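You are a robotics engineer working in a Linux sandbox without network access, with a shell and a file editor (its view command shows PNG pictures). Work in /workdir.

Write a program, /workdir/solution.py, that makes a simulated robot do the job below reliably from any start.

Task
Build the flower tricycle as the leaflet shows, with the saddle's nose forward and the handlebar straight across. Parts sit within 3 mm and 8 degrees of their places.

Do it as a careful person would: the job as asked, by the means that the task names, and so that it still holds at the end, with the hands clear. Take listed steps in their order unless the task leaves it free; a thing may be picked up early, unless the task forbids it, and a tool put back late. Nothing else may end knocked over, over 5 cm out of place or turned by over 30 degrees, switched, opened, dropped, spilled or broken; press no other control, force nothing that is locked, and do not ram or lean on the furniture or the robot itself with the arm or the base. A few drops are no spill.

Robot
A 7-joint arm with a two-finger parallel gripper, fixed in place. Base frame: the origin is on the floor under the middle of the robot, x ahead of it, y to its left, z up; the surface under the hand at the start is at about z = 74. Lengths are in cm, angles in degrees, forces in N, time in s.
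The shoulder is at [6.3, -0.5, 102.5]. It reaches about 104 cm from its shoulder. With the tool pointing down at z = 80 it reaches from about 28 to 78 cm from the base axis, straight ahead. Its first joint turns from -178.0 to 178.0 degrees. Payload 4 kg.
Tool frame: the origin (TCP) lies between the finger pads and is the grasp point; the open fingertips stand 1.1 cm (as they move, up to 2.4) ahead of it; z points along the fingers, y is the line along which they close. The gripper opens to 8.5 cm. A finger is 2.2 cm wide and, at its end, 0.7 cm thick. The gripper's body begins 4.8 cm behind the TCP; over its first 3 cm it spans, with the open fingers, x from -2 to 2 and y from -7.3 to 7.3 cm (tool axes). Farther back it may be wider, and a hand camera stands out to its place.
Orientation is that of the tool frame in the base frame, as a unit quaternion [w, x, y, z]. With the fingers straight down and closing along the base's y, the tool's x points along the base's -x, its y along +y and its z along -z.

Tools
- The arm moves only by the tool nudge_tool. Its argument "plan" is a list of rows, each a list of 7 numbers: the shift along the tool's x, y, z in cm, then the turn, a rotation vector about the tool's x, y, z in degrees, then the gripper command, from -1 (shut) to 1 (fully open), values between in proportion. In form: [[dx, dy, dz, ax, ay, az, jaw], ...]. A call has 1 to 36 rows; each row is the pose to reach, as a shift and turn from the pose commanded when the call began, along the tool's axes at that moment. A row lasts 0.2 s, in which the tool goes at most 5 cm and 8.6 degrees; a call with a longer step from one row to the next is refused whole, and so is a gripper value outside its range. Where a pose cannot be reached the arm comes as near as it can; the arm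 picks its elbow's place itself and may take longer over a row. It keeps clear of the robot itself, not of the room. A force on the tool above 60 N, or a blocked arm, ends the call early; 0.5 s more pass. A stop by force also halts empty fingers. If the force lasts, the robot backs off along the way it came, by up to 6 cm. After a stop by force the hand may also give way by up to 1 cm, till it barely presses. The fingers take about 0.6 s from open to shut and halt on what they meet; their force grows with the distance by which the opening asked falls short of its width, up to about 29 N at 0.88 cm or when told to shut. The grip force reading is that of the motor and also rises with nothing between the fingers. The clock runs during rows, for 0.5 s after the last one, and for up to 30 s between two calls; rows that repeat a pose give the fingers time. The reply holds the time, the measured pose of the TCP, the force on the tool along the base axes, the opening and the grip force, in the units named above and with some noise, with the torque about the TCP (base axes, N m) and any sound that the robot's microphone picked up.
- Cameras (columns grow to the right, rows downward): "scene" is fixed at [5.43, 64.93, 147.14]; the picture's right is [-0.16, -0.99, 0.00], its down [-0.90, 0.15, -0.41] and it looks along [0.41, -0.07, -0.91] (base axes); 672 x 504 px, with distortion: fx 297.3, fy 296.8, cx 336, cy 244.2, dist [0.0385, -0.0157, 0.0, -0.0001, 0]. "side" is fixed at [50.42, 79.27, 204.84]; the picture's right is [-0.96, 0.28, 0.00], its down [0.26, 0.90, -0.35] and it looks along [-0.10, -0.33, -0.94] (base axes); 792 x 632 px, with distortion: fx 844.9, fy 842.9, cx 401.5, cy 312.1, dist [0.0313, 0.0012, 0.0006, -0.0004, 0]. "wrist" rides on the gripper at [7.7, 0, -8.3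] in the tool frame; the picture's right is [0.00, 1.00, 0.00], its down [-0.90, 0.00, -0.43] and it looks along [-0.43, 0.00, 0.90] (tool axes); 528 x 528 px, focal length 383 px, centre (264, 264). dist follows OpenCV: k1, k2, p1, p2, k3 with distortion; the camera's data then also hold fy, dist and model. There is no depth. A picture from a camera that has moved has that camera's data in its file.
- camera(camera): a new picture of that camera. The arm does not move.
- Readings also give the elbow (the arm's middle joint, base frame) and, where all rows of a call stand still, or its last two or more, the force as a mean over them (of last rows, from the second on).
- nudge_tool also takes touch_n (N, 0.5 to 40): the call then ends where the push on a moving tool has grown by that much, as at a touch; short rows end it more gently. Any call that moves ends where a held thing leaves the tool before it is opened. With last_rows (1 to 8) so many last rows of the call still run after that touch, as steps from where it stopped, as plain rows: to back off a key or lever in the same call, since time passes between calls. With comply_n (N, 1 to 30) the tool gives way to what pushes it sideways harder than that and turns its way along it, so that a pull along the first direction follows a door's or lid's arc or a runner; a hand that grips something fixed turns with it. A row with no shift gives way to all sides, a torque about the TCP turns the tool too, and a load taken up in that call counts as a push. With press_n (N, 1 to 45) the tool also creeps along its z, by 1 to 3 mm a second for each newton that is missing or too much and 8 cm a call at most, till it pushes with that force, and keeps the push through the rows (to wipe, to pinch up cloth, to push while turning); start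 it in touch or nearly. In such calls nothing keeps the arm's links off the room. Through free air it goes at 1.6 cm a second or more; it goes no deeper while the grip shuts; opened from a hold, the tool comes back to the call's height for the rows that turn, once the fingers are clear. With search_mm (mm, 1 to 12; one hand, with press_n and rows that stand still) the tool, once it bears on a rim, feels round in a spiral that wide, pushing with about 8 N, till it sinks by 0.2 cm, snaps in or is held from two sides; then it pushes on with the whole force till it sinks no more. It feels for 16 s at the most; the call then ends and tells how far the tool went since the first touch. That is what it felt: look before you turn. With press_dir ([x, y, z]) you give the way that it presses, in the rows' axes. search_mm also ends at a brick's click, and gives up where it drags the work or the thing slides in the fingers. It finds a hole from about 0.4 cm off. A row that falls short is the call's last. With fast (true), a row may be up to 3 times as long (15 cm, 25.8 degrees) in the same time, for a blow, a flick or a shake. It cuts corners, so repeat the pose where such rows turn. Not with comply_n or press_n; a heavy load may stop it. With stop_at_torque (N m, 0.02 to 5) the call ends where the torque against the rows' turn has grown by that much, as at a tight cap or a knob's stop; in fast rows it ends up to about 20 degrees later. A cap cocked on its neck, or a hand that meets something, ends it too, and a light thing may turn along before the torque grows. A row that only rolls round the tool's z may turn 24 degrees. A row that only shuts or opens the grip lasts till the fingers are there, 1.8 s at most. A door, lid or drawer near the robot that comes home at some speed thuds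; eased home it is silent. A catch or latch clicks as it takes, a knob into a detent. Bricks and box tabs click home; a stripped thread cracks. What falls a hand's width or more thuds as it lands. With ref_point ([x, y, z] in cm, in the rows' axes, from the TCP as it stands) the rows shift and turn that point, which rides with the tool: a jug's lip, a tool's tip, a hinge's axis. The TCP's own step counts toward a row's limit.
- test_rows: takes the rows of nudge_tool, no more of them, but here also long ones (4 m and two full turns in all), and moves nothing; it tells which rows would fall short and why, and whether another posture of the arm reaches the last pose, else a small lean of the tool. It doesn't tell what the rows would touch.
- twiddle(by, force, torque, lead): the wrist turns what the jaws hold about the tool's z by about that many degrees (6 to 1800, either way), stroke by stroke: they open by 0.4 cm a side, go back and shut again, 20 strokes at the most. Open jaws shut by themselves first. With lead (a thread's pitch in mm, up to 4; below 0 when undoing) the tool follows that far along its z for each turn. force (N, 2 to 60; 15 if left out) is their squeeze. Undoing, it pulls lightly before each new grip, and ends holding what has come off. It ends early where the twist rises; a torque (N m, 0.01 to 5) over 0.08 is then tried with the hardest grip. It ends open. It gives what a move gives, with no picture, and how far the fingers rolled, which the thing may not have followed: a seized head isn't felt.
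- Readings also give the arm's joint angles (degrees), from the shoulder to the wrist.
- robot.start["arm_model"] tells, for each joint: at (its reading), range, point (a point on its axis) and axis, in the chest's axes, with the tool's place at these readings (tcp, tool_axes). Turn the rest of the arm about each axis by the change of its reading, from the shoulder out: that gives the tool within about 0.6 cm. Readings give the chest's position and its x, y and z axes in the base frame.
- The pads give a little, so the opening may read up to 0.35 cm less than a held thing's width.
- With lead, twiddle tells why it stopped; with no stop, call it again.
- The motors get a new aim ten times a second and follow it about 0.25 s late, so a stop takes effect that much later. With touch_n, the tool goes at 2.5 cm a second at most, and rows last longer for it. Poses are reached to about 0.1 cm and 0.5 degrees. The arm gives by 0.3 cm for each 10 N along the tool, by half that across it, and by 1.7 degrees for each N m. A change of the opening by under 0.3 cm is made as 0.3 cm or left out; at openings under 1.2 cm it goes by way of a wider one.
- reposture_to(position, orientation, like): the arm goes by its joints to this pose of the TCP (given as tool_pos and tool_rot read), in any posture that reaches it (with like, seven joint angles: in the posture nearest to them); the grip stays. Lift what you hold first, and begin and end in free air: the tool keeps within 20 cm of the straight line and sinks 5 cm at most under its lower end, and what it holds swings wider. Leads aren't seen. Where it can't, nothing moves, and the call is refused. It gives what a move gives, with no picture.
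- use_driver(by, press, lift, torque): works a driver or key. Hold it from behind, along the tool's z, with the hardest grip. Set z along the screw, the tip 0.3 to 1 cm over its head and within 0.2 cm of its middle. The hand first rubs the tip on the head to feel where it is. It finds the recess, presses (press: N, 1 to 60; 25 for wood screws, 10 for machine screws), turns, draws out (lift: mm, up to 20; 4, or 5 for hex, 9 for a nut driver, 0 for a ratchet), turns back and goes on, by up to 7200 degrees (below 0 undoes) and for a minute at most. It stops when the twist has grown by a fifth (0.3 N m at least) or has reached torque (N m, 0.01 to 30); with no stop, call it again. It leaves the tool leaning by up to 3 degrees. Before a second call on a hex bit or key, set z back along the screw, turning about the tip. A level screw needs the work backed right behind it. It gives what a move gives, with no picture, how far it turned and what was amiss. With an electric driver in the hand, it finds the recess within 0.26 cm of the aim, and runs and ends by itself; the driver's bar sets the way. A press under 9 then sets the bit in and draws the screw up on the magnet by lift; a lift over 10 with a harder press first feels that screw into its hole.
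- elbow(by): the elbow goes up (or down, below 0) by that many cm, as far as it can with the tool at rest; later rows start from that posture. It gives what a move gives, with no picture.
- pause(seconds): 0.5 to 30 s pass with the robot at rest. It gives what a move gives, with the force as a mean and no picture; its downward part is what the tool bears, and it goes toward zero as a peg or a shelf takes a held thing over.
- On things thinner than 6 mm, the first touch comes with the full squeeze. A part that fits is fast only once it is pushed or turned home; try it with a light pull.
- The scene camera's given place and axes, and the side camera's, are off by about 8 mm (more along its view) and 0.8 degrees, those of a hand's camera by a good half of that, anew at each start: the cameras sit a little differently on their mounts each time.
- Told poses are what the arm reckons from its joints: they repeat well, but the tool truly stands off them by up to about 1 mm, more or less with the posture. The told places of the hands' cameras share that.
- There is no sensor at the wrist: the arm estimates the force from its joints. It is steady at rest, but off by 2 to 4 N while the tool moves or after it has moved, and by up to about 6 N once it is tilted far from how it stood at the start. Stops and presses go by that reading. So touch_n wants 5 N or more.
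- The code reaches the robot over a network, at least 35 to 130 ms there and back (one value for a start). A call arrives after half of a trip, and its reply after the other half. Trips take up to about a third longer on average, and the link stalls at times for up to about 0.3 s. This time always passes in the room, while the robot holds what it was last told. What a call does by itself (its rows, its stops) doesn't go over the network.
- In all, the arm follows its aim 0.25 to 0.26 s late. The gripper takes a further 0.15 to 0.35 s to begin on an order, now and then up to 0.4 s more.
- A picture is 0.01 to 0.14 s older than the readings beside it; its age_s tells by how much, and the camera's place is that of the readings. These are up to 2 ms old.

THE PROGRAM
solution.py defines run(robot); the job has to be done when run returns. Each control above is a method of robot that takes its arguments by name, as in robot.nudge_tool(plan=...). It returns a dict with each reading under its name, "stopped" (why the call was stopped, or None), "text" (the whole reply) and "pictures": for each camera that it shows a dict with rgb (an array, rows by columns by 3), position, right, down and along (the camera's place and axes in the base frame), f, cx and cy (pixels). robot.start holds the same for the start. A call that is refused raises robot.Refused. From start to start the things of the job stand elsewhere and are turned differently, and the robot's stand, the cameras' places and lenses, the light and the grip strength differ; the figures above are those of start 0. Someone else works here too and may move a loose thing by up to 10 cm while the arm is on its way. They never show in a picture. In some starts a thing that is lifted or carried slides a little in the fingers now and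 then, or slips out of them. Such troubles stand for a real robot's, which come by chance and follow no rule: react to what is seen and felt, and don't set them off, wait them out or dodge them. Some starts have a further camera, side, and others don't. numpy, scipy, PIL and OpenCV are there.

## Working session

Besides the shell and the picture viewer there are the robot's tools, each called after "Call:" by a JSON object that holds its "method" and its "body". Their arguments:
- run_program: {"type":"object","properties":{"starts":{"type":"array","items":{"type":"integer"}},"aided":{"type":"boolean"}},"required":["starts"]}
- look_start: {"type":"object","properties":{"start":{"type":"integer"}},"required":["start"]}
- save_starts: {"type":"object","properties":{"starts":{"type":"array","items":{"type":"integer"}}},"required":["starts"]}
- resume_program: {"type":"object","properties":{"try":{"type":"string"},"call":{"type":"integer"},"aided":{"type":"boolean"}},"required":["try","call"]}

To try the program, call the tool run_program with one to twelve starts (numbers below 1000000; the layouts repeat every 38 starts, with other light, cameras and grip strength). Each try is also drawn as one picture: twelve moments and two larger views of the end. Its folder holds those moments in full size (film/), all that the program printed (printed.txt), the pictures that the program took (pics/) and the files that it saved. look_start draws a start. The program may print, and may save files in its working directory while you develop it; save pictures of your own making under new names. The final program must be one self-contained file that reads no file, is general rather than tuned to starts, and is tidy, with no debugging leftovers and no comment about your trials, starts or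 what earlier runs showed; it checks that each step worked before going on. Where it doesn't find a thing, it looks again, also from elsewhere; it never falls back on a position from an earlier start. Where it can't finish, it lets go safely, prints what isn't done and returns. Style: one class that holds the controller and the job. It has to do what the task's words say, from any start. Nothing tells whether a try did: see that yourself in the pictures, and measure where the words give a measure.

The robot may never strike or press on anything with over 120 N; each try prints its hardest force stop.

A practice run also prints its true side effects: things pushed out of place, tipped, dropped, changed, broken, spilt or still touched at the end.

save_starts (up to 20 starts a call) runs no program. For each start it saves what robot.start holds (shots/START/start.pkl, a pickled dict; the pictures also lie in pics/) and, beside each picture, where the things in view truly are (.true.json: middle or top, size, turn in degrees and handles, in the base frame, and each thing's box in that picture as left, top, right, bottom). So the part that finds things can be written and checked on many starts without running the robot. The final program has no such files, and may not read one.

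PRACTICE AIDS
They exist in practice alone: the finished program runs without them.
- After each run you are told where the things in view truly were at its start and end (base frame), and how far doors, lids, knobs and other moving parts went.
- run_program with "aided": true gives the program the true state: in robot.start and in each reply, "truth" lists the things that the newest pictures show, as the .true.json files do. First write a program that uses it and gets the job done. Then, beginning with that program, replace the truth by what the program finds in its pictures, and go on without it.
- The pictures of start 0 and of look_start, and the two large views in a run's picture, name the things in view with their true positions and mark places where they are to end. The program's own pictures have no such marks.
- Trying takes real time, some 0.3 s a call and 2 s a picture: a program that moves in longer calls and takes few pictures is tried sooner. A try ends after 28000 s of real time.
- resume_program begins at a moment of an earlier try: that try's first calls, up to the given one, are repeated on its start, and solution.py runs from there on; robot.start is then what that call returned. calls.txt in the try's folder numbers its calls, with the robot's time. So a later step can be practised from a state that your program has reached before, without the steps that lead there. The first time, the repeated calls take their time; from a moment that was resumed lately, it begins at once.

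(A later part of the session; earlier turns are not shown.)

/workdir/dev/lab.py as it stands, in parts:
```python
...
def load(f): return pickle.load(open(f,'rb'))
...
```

```bash
cd /workdir && cat dev/plan.py dev/job.py
```

```text
# ---------------------------------------------------------------- grasps

STAND = [(16, z) for z in range(72, 93, 2)] + [(12, 94), (9, 97)]  # radii and heights of the robot's own stand
SPARE = 1.1  # how much wider than the part the jaws stand as they go round it


def levelled(body, T):
    """For a round part, the same pose spun about its axis so that its y is level."""
    if not body.round or abs(T[2, 2]) > 0.99:
        return T
    return pose(T[:3, 3], axes_from(T[:3, 2], Z))


@functools.cache
def hand_corners(width):
    corners = corners_of(hand_boxes(width, min(width + SPARE, 8.5)))
    corners = corners[ConvexHull(corners).vertices]
    return np.column_stack([corners, np.ones(len(corners))])


def over_table(tools, width, table):
    """For tool poses [..., 4, 4], the hand's height over the table and the cost of that and of its tilt."""
    room = (tools[..., 2, :] @ hand_corners(width).T).min(-1) - table
    tilt = np.degrees(np.arccos(np.clip(-tools[..., 2, 2], -1, 1)))
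    return np.where((room > 0.1) & (tilt < 96), (tilt / 45) ** 2 + 12 * np.maximum(0.3 - room, 0), np.inf)


def grasps_of(body, T, table):
    """The ways to take a part that lies at T: [(cost, tool pose in the part's frame, grip)], cheapest first."""
    found = []
    down = -T[2, :3]
    for grip in body.grips:
        if abs(grip.closing @ down) > 0.6:
            continue
        steepest = unit(down - grip.closing * (grip.closing @ down))
        tip = fingertip(grip.width)
        offsets = np.array([(x, 0, depth - tip) for x in (0, -0.35, 0.35, -0.7, 0.7) for depth in (0.1, 0.3, 0.55, 0.8, 1.1)])
        for closing in (grip.closing, -grip.closing):
            for swing in np.arange(-75, 76, 7.5):
                along = turn(closing * swing) @ steepest
                axes = np.column_stack([np.cross(closing, along), closing, along])
                patch = grip.patch @ axes - offsets[:, None]
                inset = np.minimum(1.1 - np.abs(patch[..., 0]), tip - 0.1 - patch[..., 2])
                covered = np.clip(inset / 0.3 + 0.2, 0, 1).mean(1)
                tools = np.tile(pose(rotation=axes), (len(offsets), 1, 1))
                tools[:, :3, 3] = grip.middle + offsets @ axes.T
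                costs = (grip.cost + 6 * (1 - covered) + 0.6 * np.abs(offsets[:, 0]) + 0.1 * offsets[:, 2] + 0.3
                         + over_table(T @ tools, grip.width, table))
                found += [(cost, tool, grip) for cost, tool, share in zip(costs, tools, covered)
                          if share > 0.25 and np.isfinite(cost)]
    return sorted(found, key=lambda f: f[0])


def swept(boxes, by):
    """Boxes that hold these ones all along a shift."""
    return boxes + np.array([np.minimum(by, 0), np.maximum(by, 0)])


def room_for(boxes, T, cloud):
    """The least distance from the hand's boxes to the cloud, as far as it is under a few cm."""
    local = apply(inverse(T), cloud)
    local = local[((local > boxes[:, 0].min(0) - 4) & (local < boxes[:, 1].max(0) + 4)).all(1)]
    return distance_to(boxes, local)


def crowding(distances):
    """The cost of coming this close to things with the hand's boxes; the fingers may come closest."""
    spare = distances - np.where(np.arange(len(distances)) < 10, 0.12, 0.5)
    return np.inf if spare.min() < 0 else 5 * max(0, 1 - spare.min() / 0.6) ** 2 + max(0, 1 - spare[10:].min() / 2)


def key_of(T, step):
    return (T[:3, :3] * 30).round().astype(int).tobytes() + (T[:3, 3] / step).round().astype(int).tobytes()


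def nearest_alike(body, T, near):
    """Of the poses in which a part looks as at T, the one turned least from near."""
    best = min((T @ same for same in body.alike or [np.eye(4)]), key=lambda A: gap(A, near)[1])
    return pose(best[:3, 3], axes_from(best[:3, 2], near[:3, 0])) if body.round else best


# ---------------------------------------------------------------- the job

CAMERA_PLACE = (7.7, 0, -8.3)
OPEN = 8.5
HEADROOM = 19.0  # over the table: above the finished tricycle
STOCK = {'leaflet': 1, 'frame': 1, 'block': 1, 'holder': 1, 'handlebar': 1, 'wheel': 3, 'rack': 1, 'axle': 1, 'rest': 1,
         'rose': 2, 'pin': 2, 'saddle': 1}
RESTING, TUMBLED = (1, 1, 0.05, 0.7, 0.7, 15), (1, 1, 1, 12, 12, 15)


class Stuck(Exception):
    """A step can't be done in the way that it was tried."""


class TricycleBuilder:
    """Moves the arm, keeps a model of what is on the table, and builds the tricycle."""

    def __init__(self, robot):
        picture = robot.start['pictures']['wrist']
        self.robot, self.arm, self.kit, self.slots = robot, arm_of(robot.start), make_kit(), make_slots()
        self.note(robot.start)
        self.opening = OPEN
        self.mount = pose(CAMERA_PLACE, self.tool[:3, :3].T @ camera_pose(picture)[:3, :3])
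        self.camera_offsets, self.correction = [], np.eye(4)
        self.table, self.table_outline = 74.0, None
        self.table_tone = np.median(table_tones(picture['rgb']), 0)
        self.things, self.held, self.spurned = [], None, []
        self.stand = np.vstack([circle(60) * radius + Z * z for radius, z in STAND])

    # ------------------------------------------------------------ moving

    def note(self, reply):
        self.tool, self.width, self.joints = tool_of(reply), reply['width'], np.array(reply['joint angles'])
        return reply

    def move(self, *stops, pace=3.5, settle=1, **options):
        """Goes through the poses on straight lines, at pace cm a row; tells why it was stopped, if it was."""
        path, last = [], self.tool
        for stop in stops:
            distance, swing = gap(last, stop)
            count = max(1, math.ceil(distance / pace), math.ceil(swing / 7))
            path += [between(last, stop, k / count) for k in range(1, count + 1)]
            last = stop
        path += [last] * settle
        for first in range(0, len(path), 36):
            steps = [inverse(self.tool) @ T for T in path[first:first + 36]]
            rows = [[*map(float, (*step[:3, 3], *turn_of(step))), 2 * self.opening / OPEN - 1] for step in steps]
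            stopped = self.note(self.robot.nudge_tool(plan=rows, **options))['stopped']
            if stopped:
                return stopped
        return None

    def glide(self, *stops, pace=3.5):
        """A move through free air, which has to arrive."""
        stopped = self.move(*stops, pace=pace)
        self.check_held(stopped)
        distance, swing = gap(self.tool, stops[-1])
        if distance > 0.6 or swing > 3:
            raise Stuck(f'the hand did not get where it was sent ({stopped})')

    def set_jaws(self, opening):
        self.opening = min(opening, OPEN)
        self.move(self.tool, settle=2)

    def check_held(self, stopped=None):
        if self.held and self.width < self.held.width - 0.75:
            part, self.held = self.held, None
            part.pose, part.lost = self.tool @ part.grip, True
            raise Stuck(f'the {part.kind} left the fingers')

    def load_at(self, tool):
        """Points of what the hand holds."""
        return apply(tool @ self.held.grip, self.held.body.cloud[::3]) if self.held else np.zeros((0, 3))

    def raised(self, tool, hanging=0.0):
        """The pose, lifted till the hand and its load pass over everything but the leaflet."""
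        lowest = min((tool[2] @ hand_corners(OPEN - SPARE).T).min(), (tool[2] @ hand_corners(0.0).T).min() - hanging,
                     self.load_at(tool)[:, 2].min(initial=np.inf))
        return shifted(tool, Z * max(0, self.table + HEADROOM - lowest))

    def obstacles(self, *spared):
        clouds = [apply(t.pose, t.body.cloud) for t in self.things
                  if not (t.lost or t is self.held or any(t is other for other in spared))]
        return np.vstack([self.stand, *clouds])

    def is_clear(self, poses, margin, cloud):
        """Whether the hand and its load keep this far from the table and the cloud at each of the poses."""
        boxes, tree = hand_boxes(*[min(self.width, OPEN)] * 2), cKDTree(cloud)
        for T in poses:
            load = self.load_at(T)
            if (min(apply(T, corners_of(boxes))[:, 2].min(), load[:, 2].min(initial=np.inf)) < self.table + margin
                    or room_for(boxes, T, cloud).min() < margin
                    or tree.query(load, distance_upper_bound=margin + 0.2)[0].min(initial=np.inf) < np.inf):
                return False
        return True

    def lines_clear(self, stops, margin):
        poses = [between(A, B, share) for A, B in zip(stops, stops[1:])
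                 for share in np.linspace(0, 1, 2 + int(gap(A, B)[0] / 1.5))]
        return self.is_clear(poses, margin, self.obstacles())

    def swing_clear(self, first, last, cloud):
        """Whether the joints can turn evenly from one posture to the other."""
        shares = np.linspace(0, 1, 3 + int(np.abs(last - first).max() / 5))
        poses = [tool_at(self.arm, first + share * (last - first))[0] for share in shares]
        places = np.array([T[:3, 3] for T in poses])
        bulge = np.linalg.norm(places - places[0] - shares[:, None] * (places[-1] - places[0]), axis=1).max()
        sag = min(places[0, 2], places[-1, 2]) - places[:, 2].min()
        return bulge < 16 and sag < 3.5 and self.is_clear(poses[1:-1], 1.5, cloud)

    def swing_to(self, target, joints):
        x, y, z, w = Rotation.from_matrix(target[:3, :3]).as_quat().tolist()
        reply = self.note(self.robot.reposture_to(position=target[:3, 3].tolist(), orientation=[w, x, y, z],
                                                  like=joints.tolist()))
        self.check_held(reply['stopped'])
        if gap(self.tool, target)[0] > 1.5:
            raise Stuck(f"the arm stopped on its way ({reply['stopped']})")

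    def rise(self):
        above = self.raised(self.tool)
        if above[2, 3] > self.tool[2, 3] + 0.5:
            self.move(above, settle=0)
            self.check_held()

    def travel(self, target, joints=None):
        """Takes the hand by the joints to a pose high over the table, by way of higher postures where needed."""
        if joints is None:
            posture = best_posture(self.arm, [target])
            if posture is None:
                raise Stuck('a pose is out of reach')
            joints = posture[1][0]
        self.rise()
        cloud = self.obstacles()
        for route in range(5):
            now = self.joints
            if gap(self.tool, target)[0] < 0.3 and np.abs(now - joints).max() < 5:
                return
            middle = (now + joints) / 2
            folded = [np.array([q[0], 15, q[2] / 2, 75, q[4] / 2, 75, q[6]]) for q in (now, middle, joints)]
            stops = [[], [middle], [middle - [0, 12, 0, 0, 0, 0, 0]], folded[1:2], folded][route]
            if route < 4 and not all(self.swing_clear(a, b, cloud) for a, b in zip([now, *stops], [*stops, joints])):
                continue
            try:
                for stop in stops:
                    self.swing_to(tool_at(self.arm, stop)[0], stop)
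                self.swing_to(target, joints)
                return
            except self.robot.Refused:
                continue
        raise Stuck('the arm found no way to a pose')

    # ------------------------------------------------------------ looking

    def snapshot(self):
        picture = self.robot.camera(camera='wrist')['pictures']['wrist']
        if not self.things:
            self.camera_offsets.append(picture['position'] - apply(self.tool, CAMERA_PLACE))
        return picture, self.width

    def view_from(self, picture, width):
        view = view_of(picture, self.table_tone)
        view.told = shifted(view.camera, -np.mean(self.camera_offsets, 0))
        view.camera, view.tool = view.told @ self.correction, view.told @ inverse(self.mount)
        fingers = finger_shape(min(width, OPEN))
        view.in_hand = SimpleNamespace(**{**vars(view), 'camera': self.mount @ self.correction,
                                          'blockers': [(fingers, np.eye(4))]})
        view.blockers = [(fingers, view.tool)] + ([(self.held.body, view.tool @ self.held.grip)] if self.held else [])
        view.free = cover(view, view.blockers)
        return view

    def look(self):
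        view = self.view_from(*self.snapshot())
        self.tool = view.tool
        return view

    def look_at(self, point, distance, yaw=0, lean=8):
        """Brings the camera over a point, leaning outward, with the point a little above the picture's middle."""
        outward = unit(point * [1, 1, 0])
        sight = unit(outward * math.tan(math.radians(lean)) - Z)
        camera = pose(point - distance * sight, axes_from(sight, turn(Z * (yaw - 90)) @ outward) @ turn(-6 * X))
        self.travel(self.raised(camera @ inverse(self.mount)))

    def sweep(self, radius, lean, shift=0):
        """Takes pictures from high up, turning to both sides till the table ends."""
        first, shots = bearing(self.tool[:3, 3]) + shift, []
        for sense in (1, -1):
            for k in range(int(sense < 0), 4):
                outward = heading(first + sense * 27 * k)
                self.look_at(outward * radius + Z * self.table, 56, lean=lean)
                shots.append(self.snapshot())
                if len(table_tones(shots[-1][0]['rgb'][:, ::sense][:, :110])) < 400:
                    break
        return shots

    def measure_table(self, views):
        points = []
        for view in views:
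            mask = cv2.morphologyEx(np.uint8(view.colours['table'] > 200), cv2.MORPH_OPEN, np.ones((21, 21)))
            points += [on_level(view, pixel, self.table)[:2]
                       for contour in cv2.findContours(mask, cv2.RETR_EXTERNAL, cv2.CHAIN_APPROX_SIMPLE)[0]
                       if cv2.contourArea(contour) > 4000 for pixel in cv2.convexHull(contour)[:, 0]]
        self.table_outline = cv2.convexHull(np.float32(points))

    def inside_table(self, point):
        return cv2.pointPolygonTest(self.table_outline, (float(point[0]), float(point[1])), True)

    def others(self, thing):
        return [(t.body, t.pose) for t in self.things if not (t is thing or t is self.held or t.lost)]

    def all_of(self, kind):
        return [thing for thing in self.things if thing.kind == kind]

    def floors_at(self, point):
        """The heights of the level tops that a part near this point may lie on."""
        tops = [(t, height) for kind, height in (('block', BLOCK_TOP), ('frame', BOARD)) for t in self.all_of(kind)]
        return [self.table] + [self.table + height for t, height in tops
                               if (np.abs(apply(inverse(t.pose), point)[:2]) < t.body.corners[:, :2].max(0)).all()]

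    def judge(self, body, T, views, spread, others, reaches=(4, 3, 2)):
        """Fits a pose to the views, and rates it from 0 to 1 by its edges and by its colours in the last view."""
        found = fit(body, T, views, spread, reaches, others)
        found.share, found.colour = likeness(body, found.pose, views[-1], others)
        found.quality = found.colour * found.agreement * min(1, 0.2 + 1.2 * found.share)
        return found

    def search(self, thing, view, more_views=()):
        """The poses in which the view shows something like this thing, best first; more views tell the height."""
        body, others = thing.body, self.others(thing)
        lookalikes = [(b, T) for b, T in others if 'print' in b.keys or set(body.keys) & {p.colour for p in b.pieces}]
        scale = view.focal / (view.camera[2, 3] - self.table)
        reach = int(np.clip(body.radius * scale / 12, 3, 9))
        found = []
        for pixel, area in patches_of(view, body.keys, view.free * cover(view, lookalikes), scale):
            place = on_level(view, pixel, self.table + 1.5)
            size = area * (np.linalg.norm(place - view.camera[:3, 3]) / view.focal) ** 2 / body.key_area
            if not 0.25 < size < 5 or self.inside_table(place) < (-25 if thing.kind == 'leaflet' else -1):
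                continue
            views = [v for v in more_views if v is not view and inside(v, pixels_of(v, place), 0)][-2:] + [view]
            floors = self.floors_at(place) if body.grips else [self.table]
            rivals = []
            for T, rest in match(body, floors, view, pixel, views, 6 if thing.kind == 'leaflet' else 2):
                rival = self.judge(body, T, views, RESTING, others, (reach, (reach + 2) // 2, 2))
                weight = evidence(body, rival.pose, views, np.zeros((1, 3)))[0] * (0.3 + rival.agreement)
                rivals.append((weight * (1.08 if rest is body.rests[0] else 1), len(rivals), rival))
            found += [max(rivals)[2]] if rivals else []
        places = [apply(T, b.middle) for b, T in others if b is body]
        found = [f for f in found if f.quality > 0.22
                 and all(np.linalg.norm(apply(f.pose, body.middle) - p) > 0.6 * body.radius for p in places)]
        return sorted(found, key=lambda f: -f.quality)

    def set_pose(self, thing, T):
        """Notes where a thing is; what is mounted on it goes along."""
        for slot in self.slots:
            if slot.part and slot.host == thing.kind and slot.part is not self.held:
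                self.set_pose(slot.part, T @ inverse(thing.pose) @ slot.part.pose)
        thing.pose, thing.lost = T, False

    def find_lost(self, views, kinds=STOCK):
        """Looks in the views for each thing whose place isn't known."""
        for kind in kinds:
            lost = [thing for thing in self.all_of(kind) if thing.lost]
            found = [f for view in views if lost for f in self.search(lost[0], view, views)]
            found.sort(key=lambda f: -f.quality)
            for thing in lost:
                if found:
                    self.set_pose(thing, found[0].pose); thing.q = found[0].quality
                    place = apply(thing.pose, thing.body.middle)
                    found = [f for f in found
                             if np.linalg.norm(apply(f.pose, thing.body.middle) - place) > 0.8 * thing.body.radius]

    def is_mounted(self, thing):
        return any(slot.part is thing for slot in self.slots)

    def keep_track(self, view, *spared):
        """Checks that the loose things in view are still in their places, and finds those that were moved."""
        for thing in self.things:
            if thing.lost or thing is self.held or self.is_mounted(thing) or any(thing is other for other in spared):
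                continue
            others = self.others(thing)
            if likeness(thing.body, thing.pose, view, others)[0] < (0.25 if thing.kind == 'frame' else 0.6):
                continue
            here = self.judge(thing.body, thing.pose, [view], RESTING, others)
            if here.colour * here.agreement < 0.4:
                found = self.search(thing, view)
                if found and found[0].quality > here.quality + 0.1:
                    self.set_pose(thing, nearest_alike(thing.body, found[0].pose, thing.pose))
                elif here.colour < 0.25:
                    thing.lost = True
        self.find_lost([view])

    def calibrate(self):
        """Measures how the camera truly sits, from the frame seen from three sides and from the fingers."""
        frame, = self.all_of('frame')
        sightings, strips = [], []
        for yaw, opening in ((0, 6.0), (-70, 4.5), (70, 3.2), (-35, 4.5), (35, 4.5), (0, 4.5)):
            try:
                self.look_at(apply(frame.pose, frame.body.middle), 33, yaw, lean=-5)
            except Stuck:
                continue
            self.set_jaws(opening)
            view = self.look()
            strip = strip_shape(opening)
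            bare = SimpleNamespace(**{**vars(view.in_hand), 'blockers': []})
            seen = max([fit(strip, pose(shift), [bare], (1, 1, 1, 0.5, 0.5, 0.5), (12, 8, 5, 3, 2))
                        for shift in 0.45 * lattice(1, Y, unit([1, 0, 1]))], key=lambda f: f.agreement)
            if seen.agreement > 0.5:
                strips.append((apply(inverse(bare.camera) @ seen.pose, strip.middle), strip.middle))
            found = self.search(frame, view)
            if not found:
                continue
            seen = fit(frame.body, found[0].pose, [view], (2, 2, 2, 2, 2, 2), (8, 5, 3, 2, 2))
            if seen.agreement > 0.5:
                self.set_pose(frame, seen.pose)
                sightings.append((view, seen))
            if len(sightings) >= 3 and self.solve_mount(frame, sightings[-3:], strips):
                return
        raise Stuck('the camera could not be checked on the frame')

    def solve_mount(self, frame, sightings, strips):
        """Finds the camera's correction and the frame's pose, and so the table's height, that explain all views."""
        def unpack(x):
            return pose(x[:3], x[3:6]), pose(x[6:9], Z * x[9])

        def misfits(x):
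            correction, T = unpack(x)
            rows = [x[:6] / 0.7, [(x[8] - self.table) / 0.3]]
            rows += [(apply(self.mount @ correction, seen) - known) / 0.04 for seen, known in strips]
            for view, seen in sightings:
                off = difference(frame.body, view.camera @ inverse(view.told @ correction) @ T, seen.pose)
                rows.append(np.linalg.solve(np.linalg.cholesky(seen.covariance + np.eye(6) * 0.025 ** 2), off))
            return np.concatenate(rows)

        solved = least_squares(misfits, [0] * 6 + [*frame.pose[:3, 3], bearing(frame.pose[:3, 0])])
        if solved.cost > 25:
            return False
        self.correction, frame.pose = unpack(solved.x)
        self.table = frame.pose[2, 3]
        return True

    def survey(self):
        """Finds the table and everything on it, and checks the camera."""
        shots = self.sweep(66, 16)
        self.table_tone = np.median(np.concatenate([table_tones(picture['rgb']) for picture, _ in shots]), 0)
        self.things = [SimpleNamespace(kind=kind, body=self.kit[kind], pose=None, lost=True)
                       for kind, count in STOCK.items() for _ in range(count)]
        views = [self.view_from(*shot) for shot in shots]
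        self.measure_table(views)
        self.find_lost(views, ['leaflet', 'frame'])
        self.recover(['leaflet', 'frame'])
        self.calibrate()
        self.all_of('leaflet')[0].lost = True
        self.find_lost([self.view_from(*shot) for shot in shots])
        self.recover()

    def recover(self, kinds=STOCK):
        """Looks again for what is missing: where it was last, then all over the table from other places."""
        def missing():
            return [thing for thing in self.things if thing.lost and thing.kind in kinds]
        if missing() and not self.held:
            self.set_jaws(OPEN)
        for thing in missing():
            if thing.lost and thing.pose is not None:
                place = thing.pose[:3, 3] * [1, 1, 0]
                self.look_at(place + Z * self.table, 45, lean=max(8, np.linalg.norm(place) - 58))
                self.keep_track(self.look())
        for radius, lean, shift in ((76, 22, 13), (50, 8, -7)):
            if missing():
                self.find_lost([self.view_from(*shot) for shot in self.sweep(radius, lean, shift)], kinds)
```

```bash
cd /workdir && cat dev/lab.py dev/t5.py dev/palette.py dev/mont.py; cat dev/train.py; nproc; ls runs data
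```

```text
import pickle,sys,glob,os,time
for _f in ['geo','kin','models','palette','vision','plan','job']:
    if os.path.exists(f'/workdir/dev/{_f}.py'): exec(compile(open(f'/workdir/dev/{_f}.py').read(),_f+'.py','exec'))
sys.path.insert(0,'/workdir/dev')
from mont import mont
from scipy.optimize import least_squares
np.set_printoptions(precision=3,suppress=True,linewidth=160)
KIT=make_kit()
SETS=[0,1,10,12,13,14,16,18,19,25,28]
NAMES={'tricycle frame':'frame','coiled paper wheel':'wheel','red linchpin':'pin','orange paper rose':'rose','black saddle':'saddle','gold handlebar':'handlebar','blue-headed axle':'axle','woven flower holder':'holder','axle rest':'rest','wheel stand':'rack','leaflet':'leaflet','pin block':'block'}
def true_pose(t):
    k=NAMES[t['name']]; c=np.array(t['centre']); y=t['yaw']; b=KIT[k]
    if k in('frame','rack','block','holder','leaflet'): return k,pose([c[0],c[1],74],Z*y)
    if k=='rest': return k,pose([c[0],c[1],74],Z*(y-90))
    R=turn(Z*y)@turn(X*t['tilt'])
    if k=='saddle' and t['tilt']: return k,None
    if k=='rose' and t['tilt'] not in (0,180): return k,None
    return k,pose(c-R@b.middle,R)
def start_of(s): return pickle.load(open(f'/workdir/shots/{s}/start.pkl','rb'))
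def told_mount(s):
    st=start_of(s); return pose([7.7,0,-8.3],(inverse(tool_of(st))@camera_pose(st['pictures']['wrist']))[:3,:3])
def load(f): return pickle.load(open(f,'rb'))
def draw(v,items,scale=2,crop=None,step=2.5,name=None,others=()):
    im=v.rgb[...,::-1]; x0=y0=0
    if crop is not None:
        c=pixels_of(v,apply(items[0][1],items[0][0].middle)); x0,y0=[int(np.clip(k-crop/2,0,528-crop)) for k in c]; im=im[y0:y0+crop,x0:x0+crop]
    im=cv2.resize(np.ascontiguousarray(im),None,fx=scale,fy=scale,interpolation=cv2.INTER_CUBIC)
    for body,T in items:
        e,o,P,_=outline_of(body,apply(inverse(T),v.camera[:3,3]),step/v.focal); P=apply(T,P)
        P=P[(P-v.camera[:3,3])@v.camera[:3,2]>1]
        if len(P): P=P[unblocked(v,P,others,0.06)]
        for u in (pixels_of(v,P)-[x0,y0]+0.5)*scale-0.5:
            if abs(u).max()<4000: cv2.circle(im,(int(u[0]*16),int(u[1]*16)),10,(255,0,255),-1,cv2.LINE_AA,4)
    if name: cv2.putText(im,name,(5,20),0,0.6,(0,0,255),2)
    return im
def load_set(s,D=np.eye(4),pat='*'):
    fs=sorted(glob.glob(f'/workdir/data/v{s}/{pat}.pkl')); rs=[load(f) for f in fs]
    al=[load(f) for f in sorted(glob.glob(f'/workdir/data/v{s}/s*.pkl'))]
    tone=np.median(np.concatenate([table_tones(r['pictures']['wrist']['rgb']) for r in al]),0); M=told_mount(s); out=[]
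    dl=np.mean([r['pictures']['wrist']['position']-apply(tool_of(r['last']),[7.7,0,-8.3]) for r in al],0)
    for f,r in zip(fs,rs):
        v=view_of(r['pictures']['wrist'],tone); v.told=shifted(v.camera,-dl); v.tool=v.told@inverse(M); v.camera=v.told@D; v.opening=r['last']['width']
        v.blockers=[(finger_shape(v.opening),v.tool)]; v.free=cover(v,v.blockers); v.name=f'{s}:'+f.split('/')[-1][:-4]; v.truth=[true_pose(t) for t in r['truth']]; v.raw=r['truth']; v.tone=tone; out.append(v)
    return out
exec(open('/workdir/dev/lab.py').read())
DD=load('/workdir/data/DV.pkl')
def builder(s):
    b=TricycleBuilder(SimpleNamespace(start=start_of(s))); R=[load(f) for f in sorted(glob.glob(f'/workdir/data/v{s}/s*.pkl'))]
    shots=[(r['pictures']['wrist'],r['last']['width']) for r in R]; b.camera_offsets=[r['pictures']['wrist']['position']-apply(tool_of(r['last']),CAMERA_PLACE) for r in R]
    b.table_tone=np.median(np.concatenate([table_tones(p['rgb']) for p,_ in shots]),0); b.correction=DD[s]
    b.things=[SimpleNamespace(kind=k,body=b.kit[k],pose=None,lost=True) for k,c in STOCK.items() for _ in range(c)]
    V=[b.view_from(*x) for x in shots]; b.measure_table(V); return b,V,R
if __name__=='__main__':
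  for s in map(int,sys.argv[1:] or SETS):
    b,V,R=builder(s); t=time.time(); b.find_lost(V); o=[]
    tr=[x for r in R for x in r['truth']]
    for th in b.things:
        if th.lost: o.append(th.kind+':LOST'); continue
        c=apply(th.pose,th.body.middle); L=[x for x in tr if NAMES[x['name']]==th.kind]
        if not L: continue
        x=min(L,key=lambda x:np.linalg.norm(c-x['centre'])); e=np.linalg.norm(c-x['centre']); tl=angle(th.pose[:3,2],Z); T=true_pose(x)[1]
        ya=0 if T is None else gap(nearest_alike(th.body,th.pose,T),T)[1]
        if th.kind in('pin','block','rack'): ya=min(ya,180-ya)
        if e>0.35 or abs(tl-x['tilt'])>8 or ya>6: o.append(f"{th.kind}:{e:.1f}/{tl:.0f}({x['tilt']})/{ya:.0f}q{th.q:.2f}")
    o.append('minq %s %.2f'%min((t.kind,t.q) for t in b.things if not t.lost and t.q==min(u.q for u in b.things if not u.lost)))
    print(s,'%.1fs'%(time.time()-t),*o,flush=True)
    pickle.dump([(t.kind,t.pose,t.lost) for t in b.things],open(f'/workdir/data/v{s}/things.pk','wb'))


# ---------------------------------------------------------------- colours

# Each colour's mean tone, counted from the table's, and the triangular matrix that brings its spread to one.
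PALETTE = [
    ('table', (0.003, -0.001, 0.025), (45.8, 15.2, -0.7, 36.4, 0.2, 4.3)),
    ('table', (0.053, -0.061, 0.281), (39.8, 5.4, -2.0, 30.8, 0.6, 6.6)),
    ('walnut', (0.324, -0.075, -0.623), (31.9, 21.9, -0.2, 18.3, -0.9, 4.5)),
    ('gold', (0.343, -0.808, -0.219), (20.8, 3.4, 0.8, 7.7, -0.4, 3.3)),
    ('brass', (0.240, -0.443, -0.066), (18.8, 5.3, 1.1, 5.3, -1.6, 4.1)),
    ('wood', (0.344, -0.211, -0.324), (30.5, 14.5, 0.0, 14.8, -0.3, 3.0)),
    ('wood', (0.293, -0.220, 0.189), (12.3, 4.6, 4.5, 13.1, 2.5, 9.6)),
    ('pale', (0.201, -0.149, 0.224), (16.0, 8.9, 2.6, 17.6, -1.8, 5.2)),
    ('brown', (0.410, -0.331, -0.571), (30.8, 12.0, -1.2, 16.8, -1.2, 4.0)),
    ('white', (0.139, 0.038, 0.085), (28.5, 15.9, 1.4, 20.6, -2.1, 2.7)),
    ('black', (0.066, 0.080, -0.908), (22.7, -5.3, 0.2, 16.4, -0.5, 3.9)),
    ('red', (0.926, 0.129, -0.648), (7.9, -2.7, 2.8, 18.6, 0.0, 3.7)),
    ('blue', (-0.225, 0.517, -0.264), (13.3, 7.9, -0.0, 12.4, 2.6, 4.1)),
    ('rose', (0.774, -0.476, -1.455), (12.5, 4.4, 2.9, 7.0, 0.7, 2.9)),
    ('rose', (0.657, -0.527, -0.737), (13.3, 6.0, 2.2, 8.5, 0.6, 2.9)),
    ('rose', (0.392, -0.361, -0.096), (11.8, 5.6, 3.8, 8.8, -2.9, 5.7)),
    ('stem', (-0.197, -0.496, -0.337), (17.5, -2.6, -0.7, 9.4, 1.9, 2.5)),
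    ('moss', (-0.061, -0.354, -0.245), (27.5, 3.2, 0.0, 20.4, -0.0, 4.5)),]
ODD_COLOUR = 1.0
import sys,pickle,cv2,numpy as np
def load(f):
    r=pickle.load(open(f,'rb')); p=list(r['pictures'].values())[0]; return p
def mont(ims,cols):
    h=max(i.shape[0] for i in ims); w=max(i.shape[1] for i in ims)
    rows=(len(ims)+cols-1)//cols; g=np.zeros((rows*h,cols*w,3),np.uint8)
    for k,i in enumerate(ims): g[k//cols*h:k//cols*h+i.shape[0],k%cols*w:k%cols*w+i.shape[1]]=i
    return g
if __name__=='__main__':
    out,cols=sys.argv[1],int(sys.argv[2]); ims=[]
    for f in sys.argv[3:]:
        im=load(f)['rgb'][...,::-1].copy() if f.endswith('pkl') else cv2.imread(f)
        cv2.putText(im,f.split('/')[-1][:-4],(5,20),0,0.6,(0,0,255),2); ims.append(im)
    cv2.imwrite(out,mont(ims,cols))
import pickle,numpy as np
S=pickle.load(open('/workdir/data/colours.pkl','rb')); rng=np.random.default_rng(0)
def get(*keys):
    out=[]
    for k in keys:
        by={}
        for s,t in S[k]: by.setdefault(s,[]).append(t)
        for t in by.values():
            t=np.concatenate(t)
            if len(t)>20: out.append(t[rng.integers(len(t),size=min(600,len(t)*3))])
    return np.concatenate(out)
def gauss(t,floor,keep=11):
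    m=np.median(t,0); C=np.diag((np.percentile(t,84,0)/2-np.percentile(t,16,0)/2)**2+1e-4)*2
    for _ in range(4):
        d=np.einsum('ni,ij,nj->n',t-m,np.linalg.inv(C+np.diag(floor)**2),t-m); u=t[d<keep]; m=u.mean(0); C=np.cov(u.T)
    return m,C*1.2+np.diag(floor)**2
wood=get(('axle','wood'),('block','wood'),('rack','wood'),('rest','wood'),('frame','wood'),('wheel','wood')); rose=get(('rose','rose'),('rose','out'))
G=[('table',get(('table','table')),[.015,.018,.17]),('table',get(('table','sun')),[.02,.03,.1]),('walnut',get(('frame','walnut')),[.02,.02,.12]),('gold',get(('frame','gold'),('handlebar','gold'),('holder','gold')),[.03,.07,.12]),
 ('brass',get(('pin','brass')),[.03,.05,.1]),('wood',wood[wood[:,2]<0.15],[.02,.02,.1]),('wood',wood[wood[:,2]>0.1],[.03,.03,.05]),('pale',get(('frame','pale')),[.02,.025,.12]),('brown',get(('wheel','brown')),[.02,.025,.12]),
 ('white',get(('wheel','paper'),('handlebar','white')),[.02,.025,.1]),('black',get(('saddle','black')),[.025,.025,.12]),('red',get(('pin','red')),[.05,.04,.1]),('blue',get(('axle','blue')),[.04,.05,.1]),
 ('rose',rose[rose[:,2]<-1.0],[.04,.04,.1]),('rose',rose[rose[:,2]>-1.1],[.04,.04,.1]),('rose',get(('rose','sun')),[.05,.05,.12]),('stem',get(('rose','stem'),('rose','stem2')),[.04,.05,.15]),('moss',get(('holder','moss')),[.025,.04,.2])]
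L=[]
for n,t,f in G:
    m,C=gauss(t,np.array(f)); U=np.linalg.cholesky(np.linalg.inv(C)).T
    L.append(f"    ('{n}', ({', '.join('%.3f'%x for x in m)}), ({', '.join('%.1f'%x for x in U[np.triu_indices(3)])})),"); print(n,m.round(2),np.sqrt(np.diag(C)).round(2),round(-np.log(np.prod(np.diag(U))),1))
open('/workdir/dev/palette.py','w').write('''

# ---------------------------------------------------------------- colours

# Each colour's mean tone, counted from the table's, and the triangular matrix that brings its spread to one.
PALETTE = [
'''+'\n'.join(L)+''']
ODD_COLOUR = 1.0
''')
2
data:
DD.pkl
DD2.pkl
DV.pkl
DV2.pkl
colours.pkl
e1
e2
e8
e9
frame_x.pkl
v0
v1
v10
v12
v13
v14
v16
v18
v19
v25
v28

runs:
003_start11
004_start11
005_start11
006_start11
007_start2
007_start9
008_start2
008_start8
009_start0
009_start1
009_start10
009_start12
009_start13
009_start14
009_start16
009_start18
009_start19
009_start25
009_start28
009_start33
```

View /workdir/start0/pics/000_scene.png

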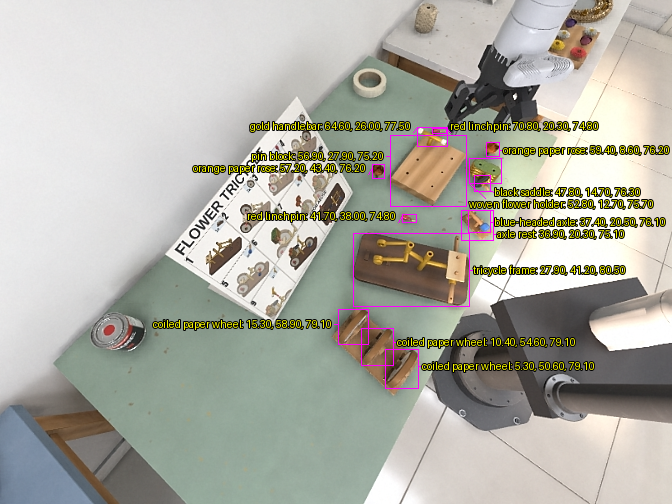

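View /workdir/start0/pics/000_side.png

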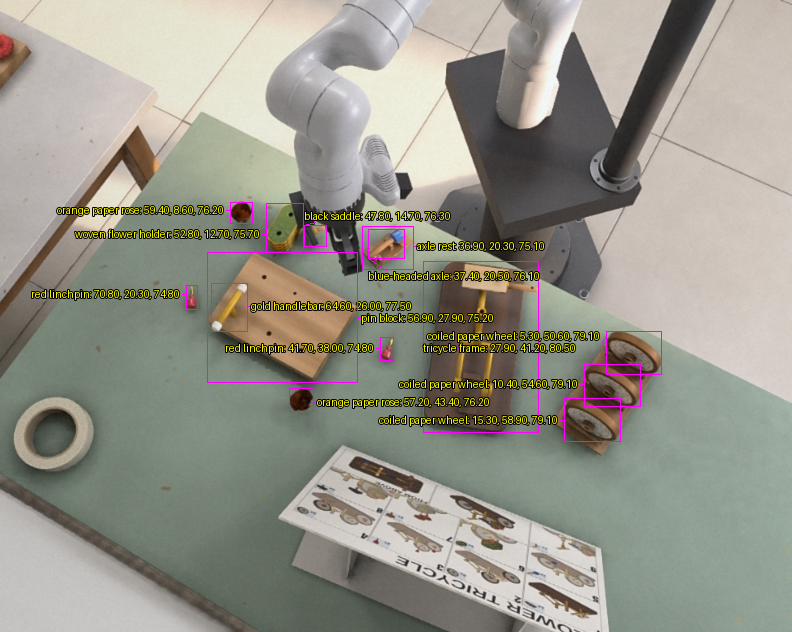

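```bash
cd /workdir && df -h . | tail -1; ls runs/009_start0 runs/009_start0/pics; head -20 runs/009_start0/calls.txt; cat runs/009_start0/pics/$(ls runs/009_start0/pics | grep json | head -3 | tail -1) | head -c 900; echo; python3 - <<'E'
import pickle
for s in (0,33,11):
    st=pickle.load(open(f'/workdir/shots/{s}/start.pkl','rb'))
    print(s,st['arm_model']['range'],{k:v['position'] for k,v in st['pictures'].items()},st['tool_pos'],st['joint angles'])
print([k for k in st])
r=pickle.load(open('/workdir/data/v0/c0.pkl','rb')); print(r['truth'][0]); print(r['last'].get('text'))
E
```

```text
/dev/vda        252G  2.1G   80G   3% /
runs/009_start0:
c0.pkl
c1.pkl
c2.pkl
calls.txt
film
film.png
pics
printed.txt
s055.pkl
s082.pkl
s109.pkl
s136.pkl
s163.pkl
s185.pkl
solution.py

runs/009_start0/pics:
000_scene.json
000_scene.png
000_side.json
000_side.png
000_wrist.json
000_wrist.png
003_wrist.json
003_wrist.png
005_wrist.json
005_wrist.png
007_wrist.json
007_wrist.png
010_wrist.json
010_wrist.png
012_wrist.json
012_wrist.png
014_wrist.json
014_wrist.png
018_wrist.json
018_wrist.png
022_wrist.json
022_wrist.png
026_wrist.json
026_wrist.png
1 8.5 s reposture_to
2 8.6 s camera
3 10.0 s reposture_to
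4 10.1 s camera
5 12.1 s reposture_to
6 12.2 s camera
7 14.3 s reposture_to
8 14.3 s camera
9 16.5 s reposture_to
10 16.6 s camera
11 18.8 s reposture_to
12 18.9 s camera
13 24.6 s reposture_to
14 26.4 s nudge_tool
15 26.4 s camera
16 31.2 s reposture_to
17 33.0 s nudge_tool
18 33.0 s camera
19 38.0 s reposture_to
20 39.8 s nudge_tool
{"position": [37.59, 29.94, 110.98], "right": [-0.0006, 1.0, 0.001], "down": [0.9024, 0.0001, 0.4307], "along": [0.4307, 0.0013, -0.9024], "f": 382.7, "cx": 264.0, "cy": 264.0, "age_s": 0.042}
0 [[-175.0, 175.0], [-126.0, 126.0], [-175.0, 175.0], [2.0, 145.0], [-175.0, 175.0], [-117.0, 117.0], [-175.0, 175.0]] {'scene': array([  5.43,  64.93, 147.14]), 'wrist': array([ 37.59,  29.94, 110.98]), 'side': array([ 50.42,  79.27, 204.84])} [45.4, 29.82, 102.65] [32.7, 26.7, -6.9, 75.5, 3.2, 78.0, 140.5]
33 [[-175.0, 175.0], [-126.0, 126.0], [-175.0, 175.0], [2.0, 145.0], [-175.0, 175.0], [-117.0, 117.0], [-175.0, 175.0]] {'scene': array([  5.13,  64.51, 147.18]), 'wrist': array([ 37.4 ,  30.08, 113.13]), 'side': array([ 64.87,  17.89, 210.13])} [45.15, 30.24, 104.78] [32.0, 26.3, -9.1, 72.3, 4.0, 81.6, 139.3]
11 [[-175.0, 175.0], [-126.0, 126.0], [-175.0, 175.0], [2.0, 145.0], [-175.0, 175.0], [-117.0, 117.0], [-175.0, 175.0]] {'scene': array([ 39.76, -64.38, 131.29]), 'wrist': array([ 35.37,  16.69, 110.24]), 'side': array([  4.94,  -6.35, 213.73])} [42.95, 16.5, 101.9] [-4.5, 18.9, -38.5, 93.3, 12.3, 72.0, 143.8]
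['stopped', 'text', 't', 'tool_pos', 'tool_rot', 'wrist_force', 'ft_torque', 'width', 'grasp_force', 'joint angles', 'elbow', 'chest position', 'chest axes', 'pictures', 'arm_model']
{'name': 'tricycle frame', 'centre': [27.9, 41.2, 80.5], 'size': [28.0, 17.2, 13.0], 'yaw': 65.0, 'tilt': 0, 'foot_top_z': [74.0, 87.0]}
t: 26.4
tool_pos: [29.74, 40.22, 99.51]
tool_rot: [0.001, 0.968, -0.253, -0.001]
wrist_force: [2.4, -0.4, 1.0]
mean force: [2.37, -0.46, 1.0]
ft_torque: [0.08, 0.53, 0.02]
width: 6.43
grasp_force: 0.0
joint angles: [58.3, 24.1, -1.4, 85.3, 0.6, 70.8, -89.0]
elbow: [15.48, 14.3, 140.88]
joints allow a turn about the tool's z of: [140.0, -320.0]
chest position: [0.01, 0.02, 102.46]
chest axes: [[1.0, 0.0, 0.0], [0.0, 1.0, 0.0], [0.0, 0.0, 1.0]]
```

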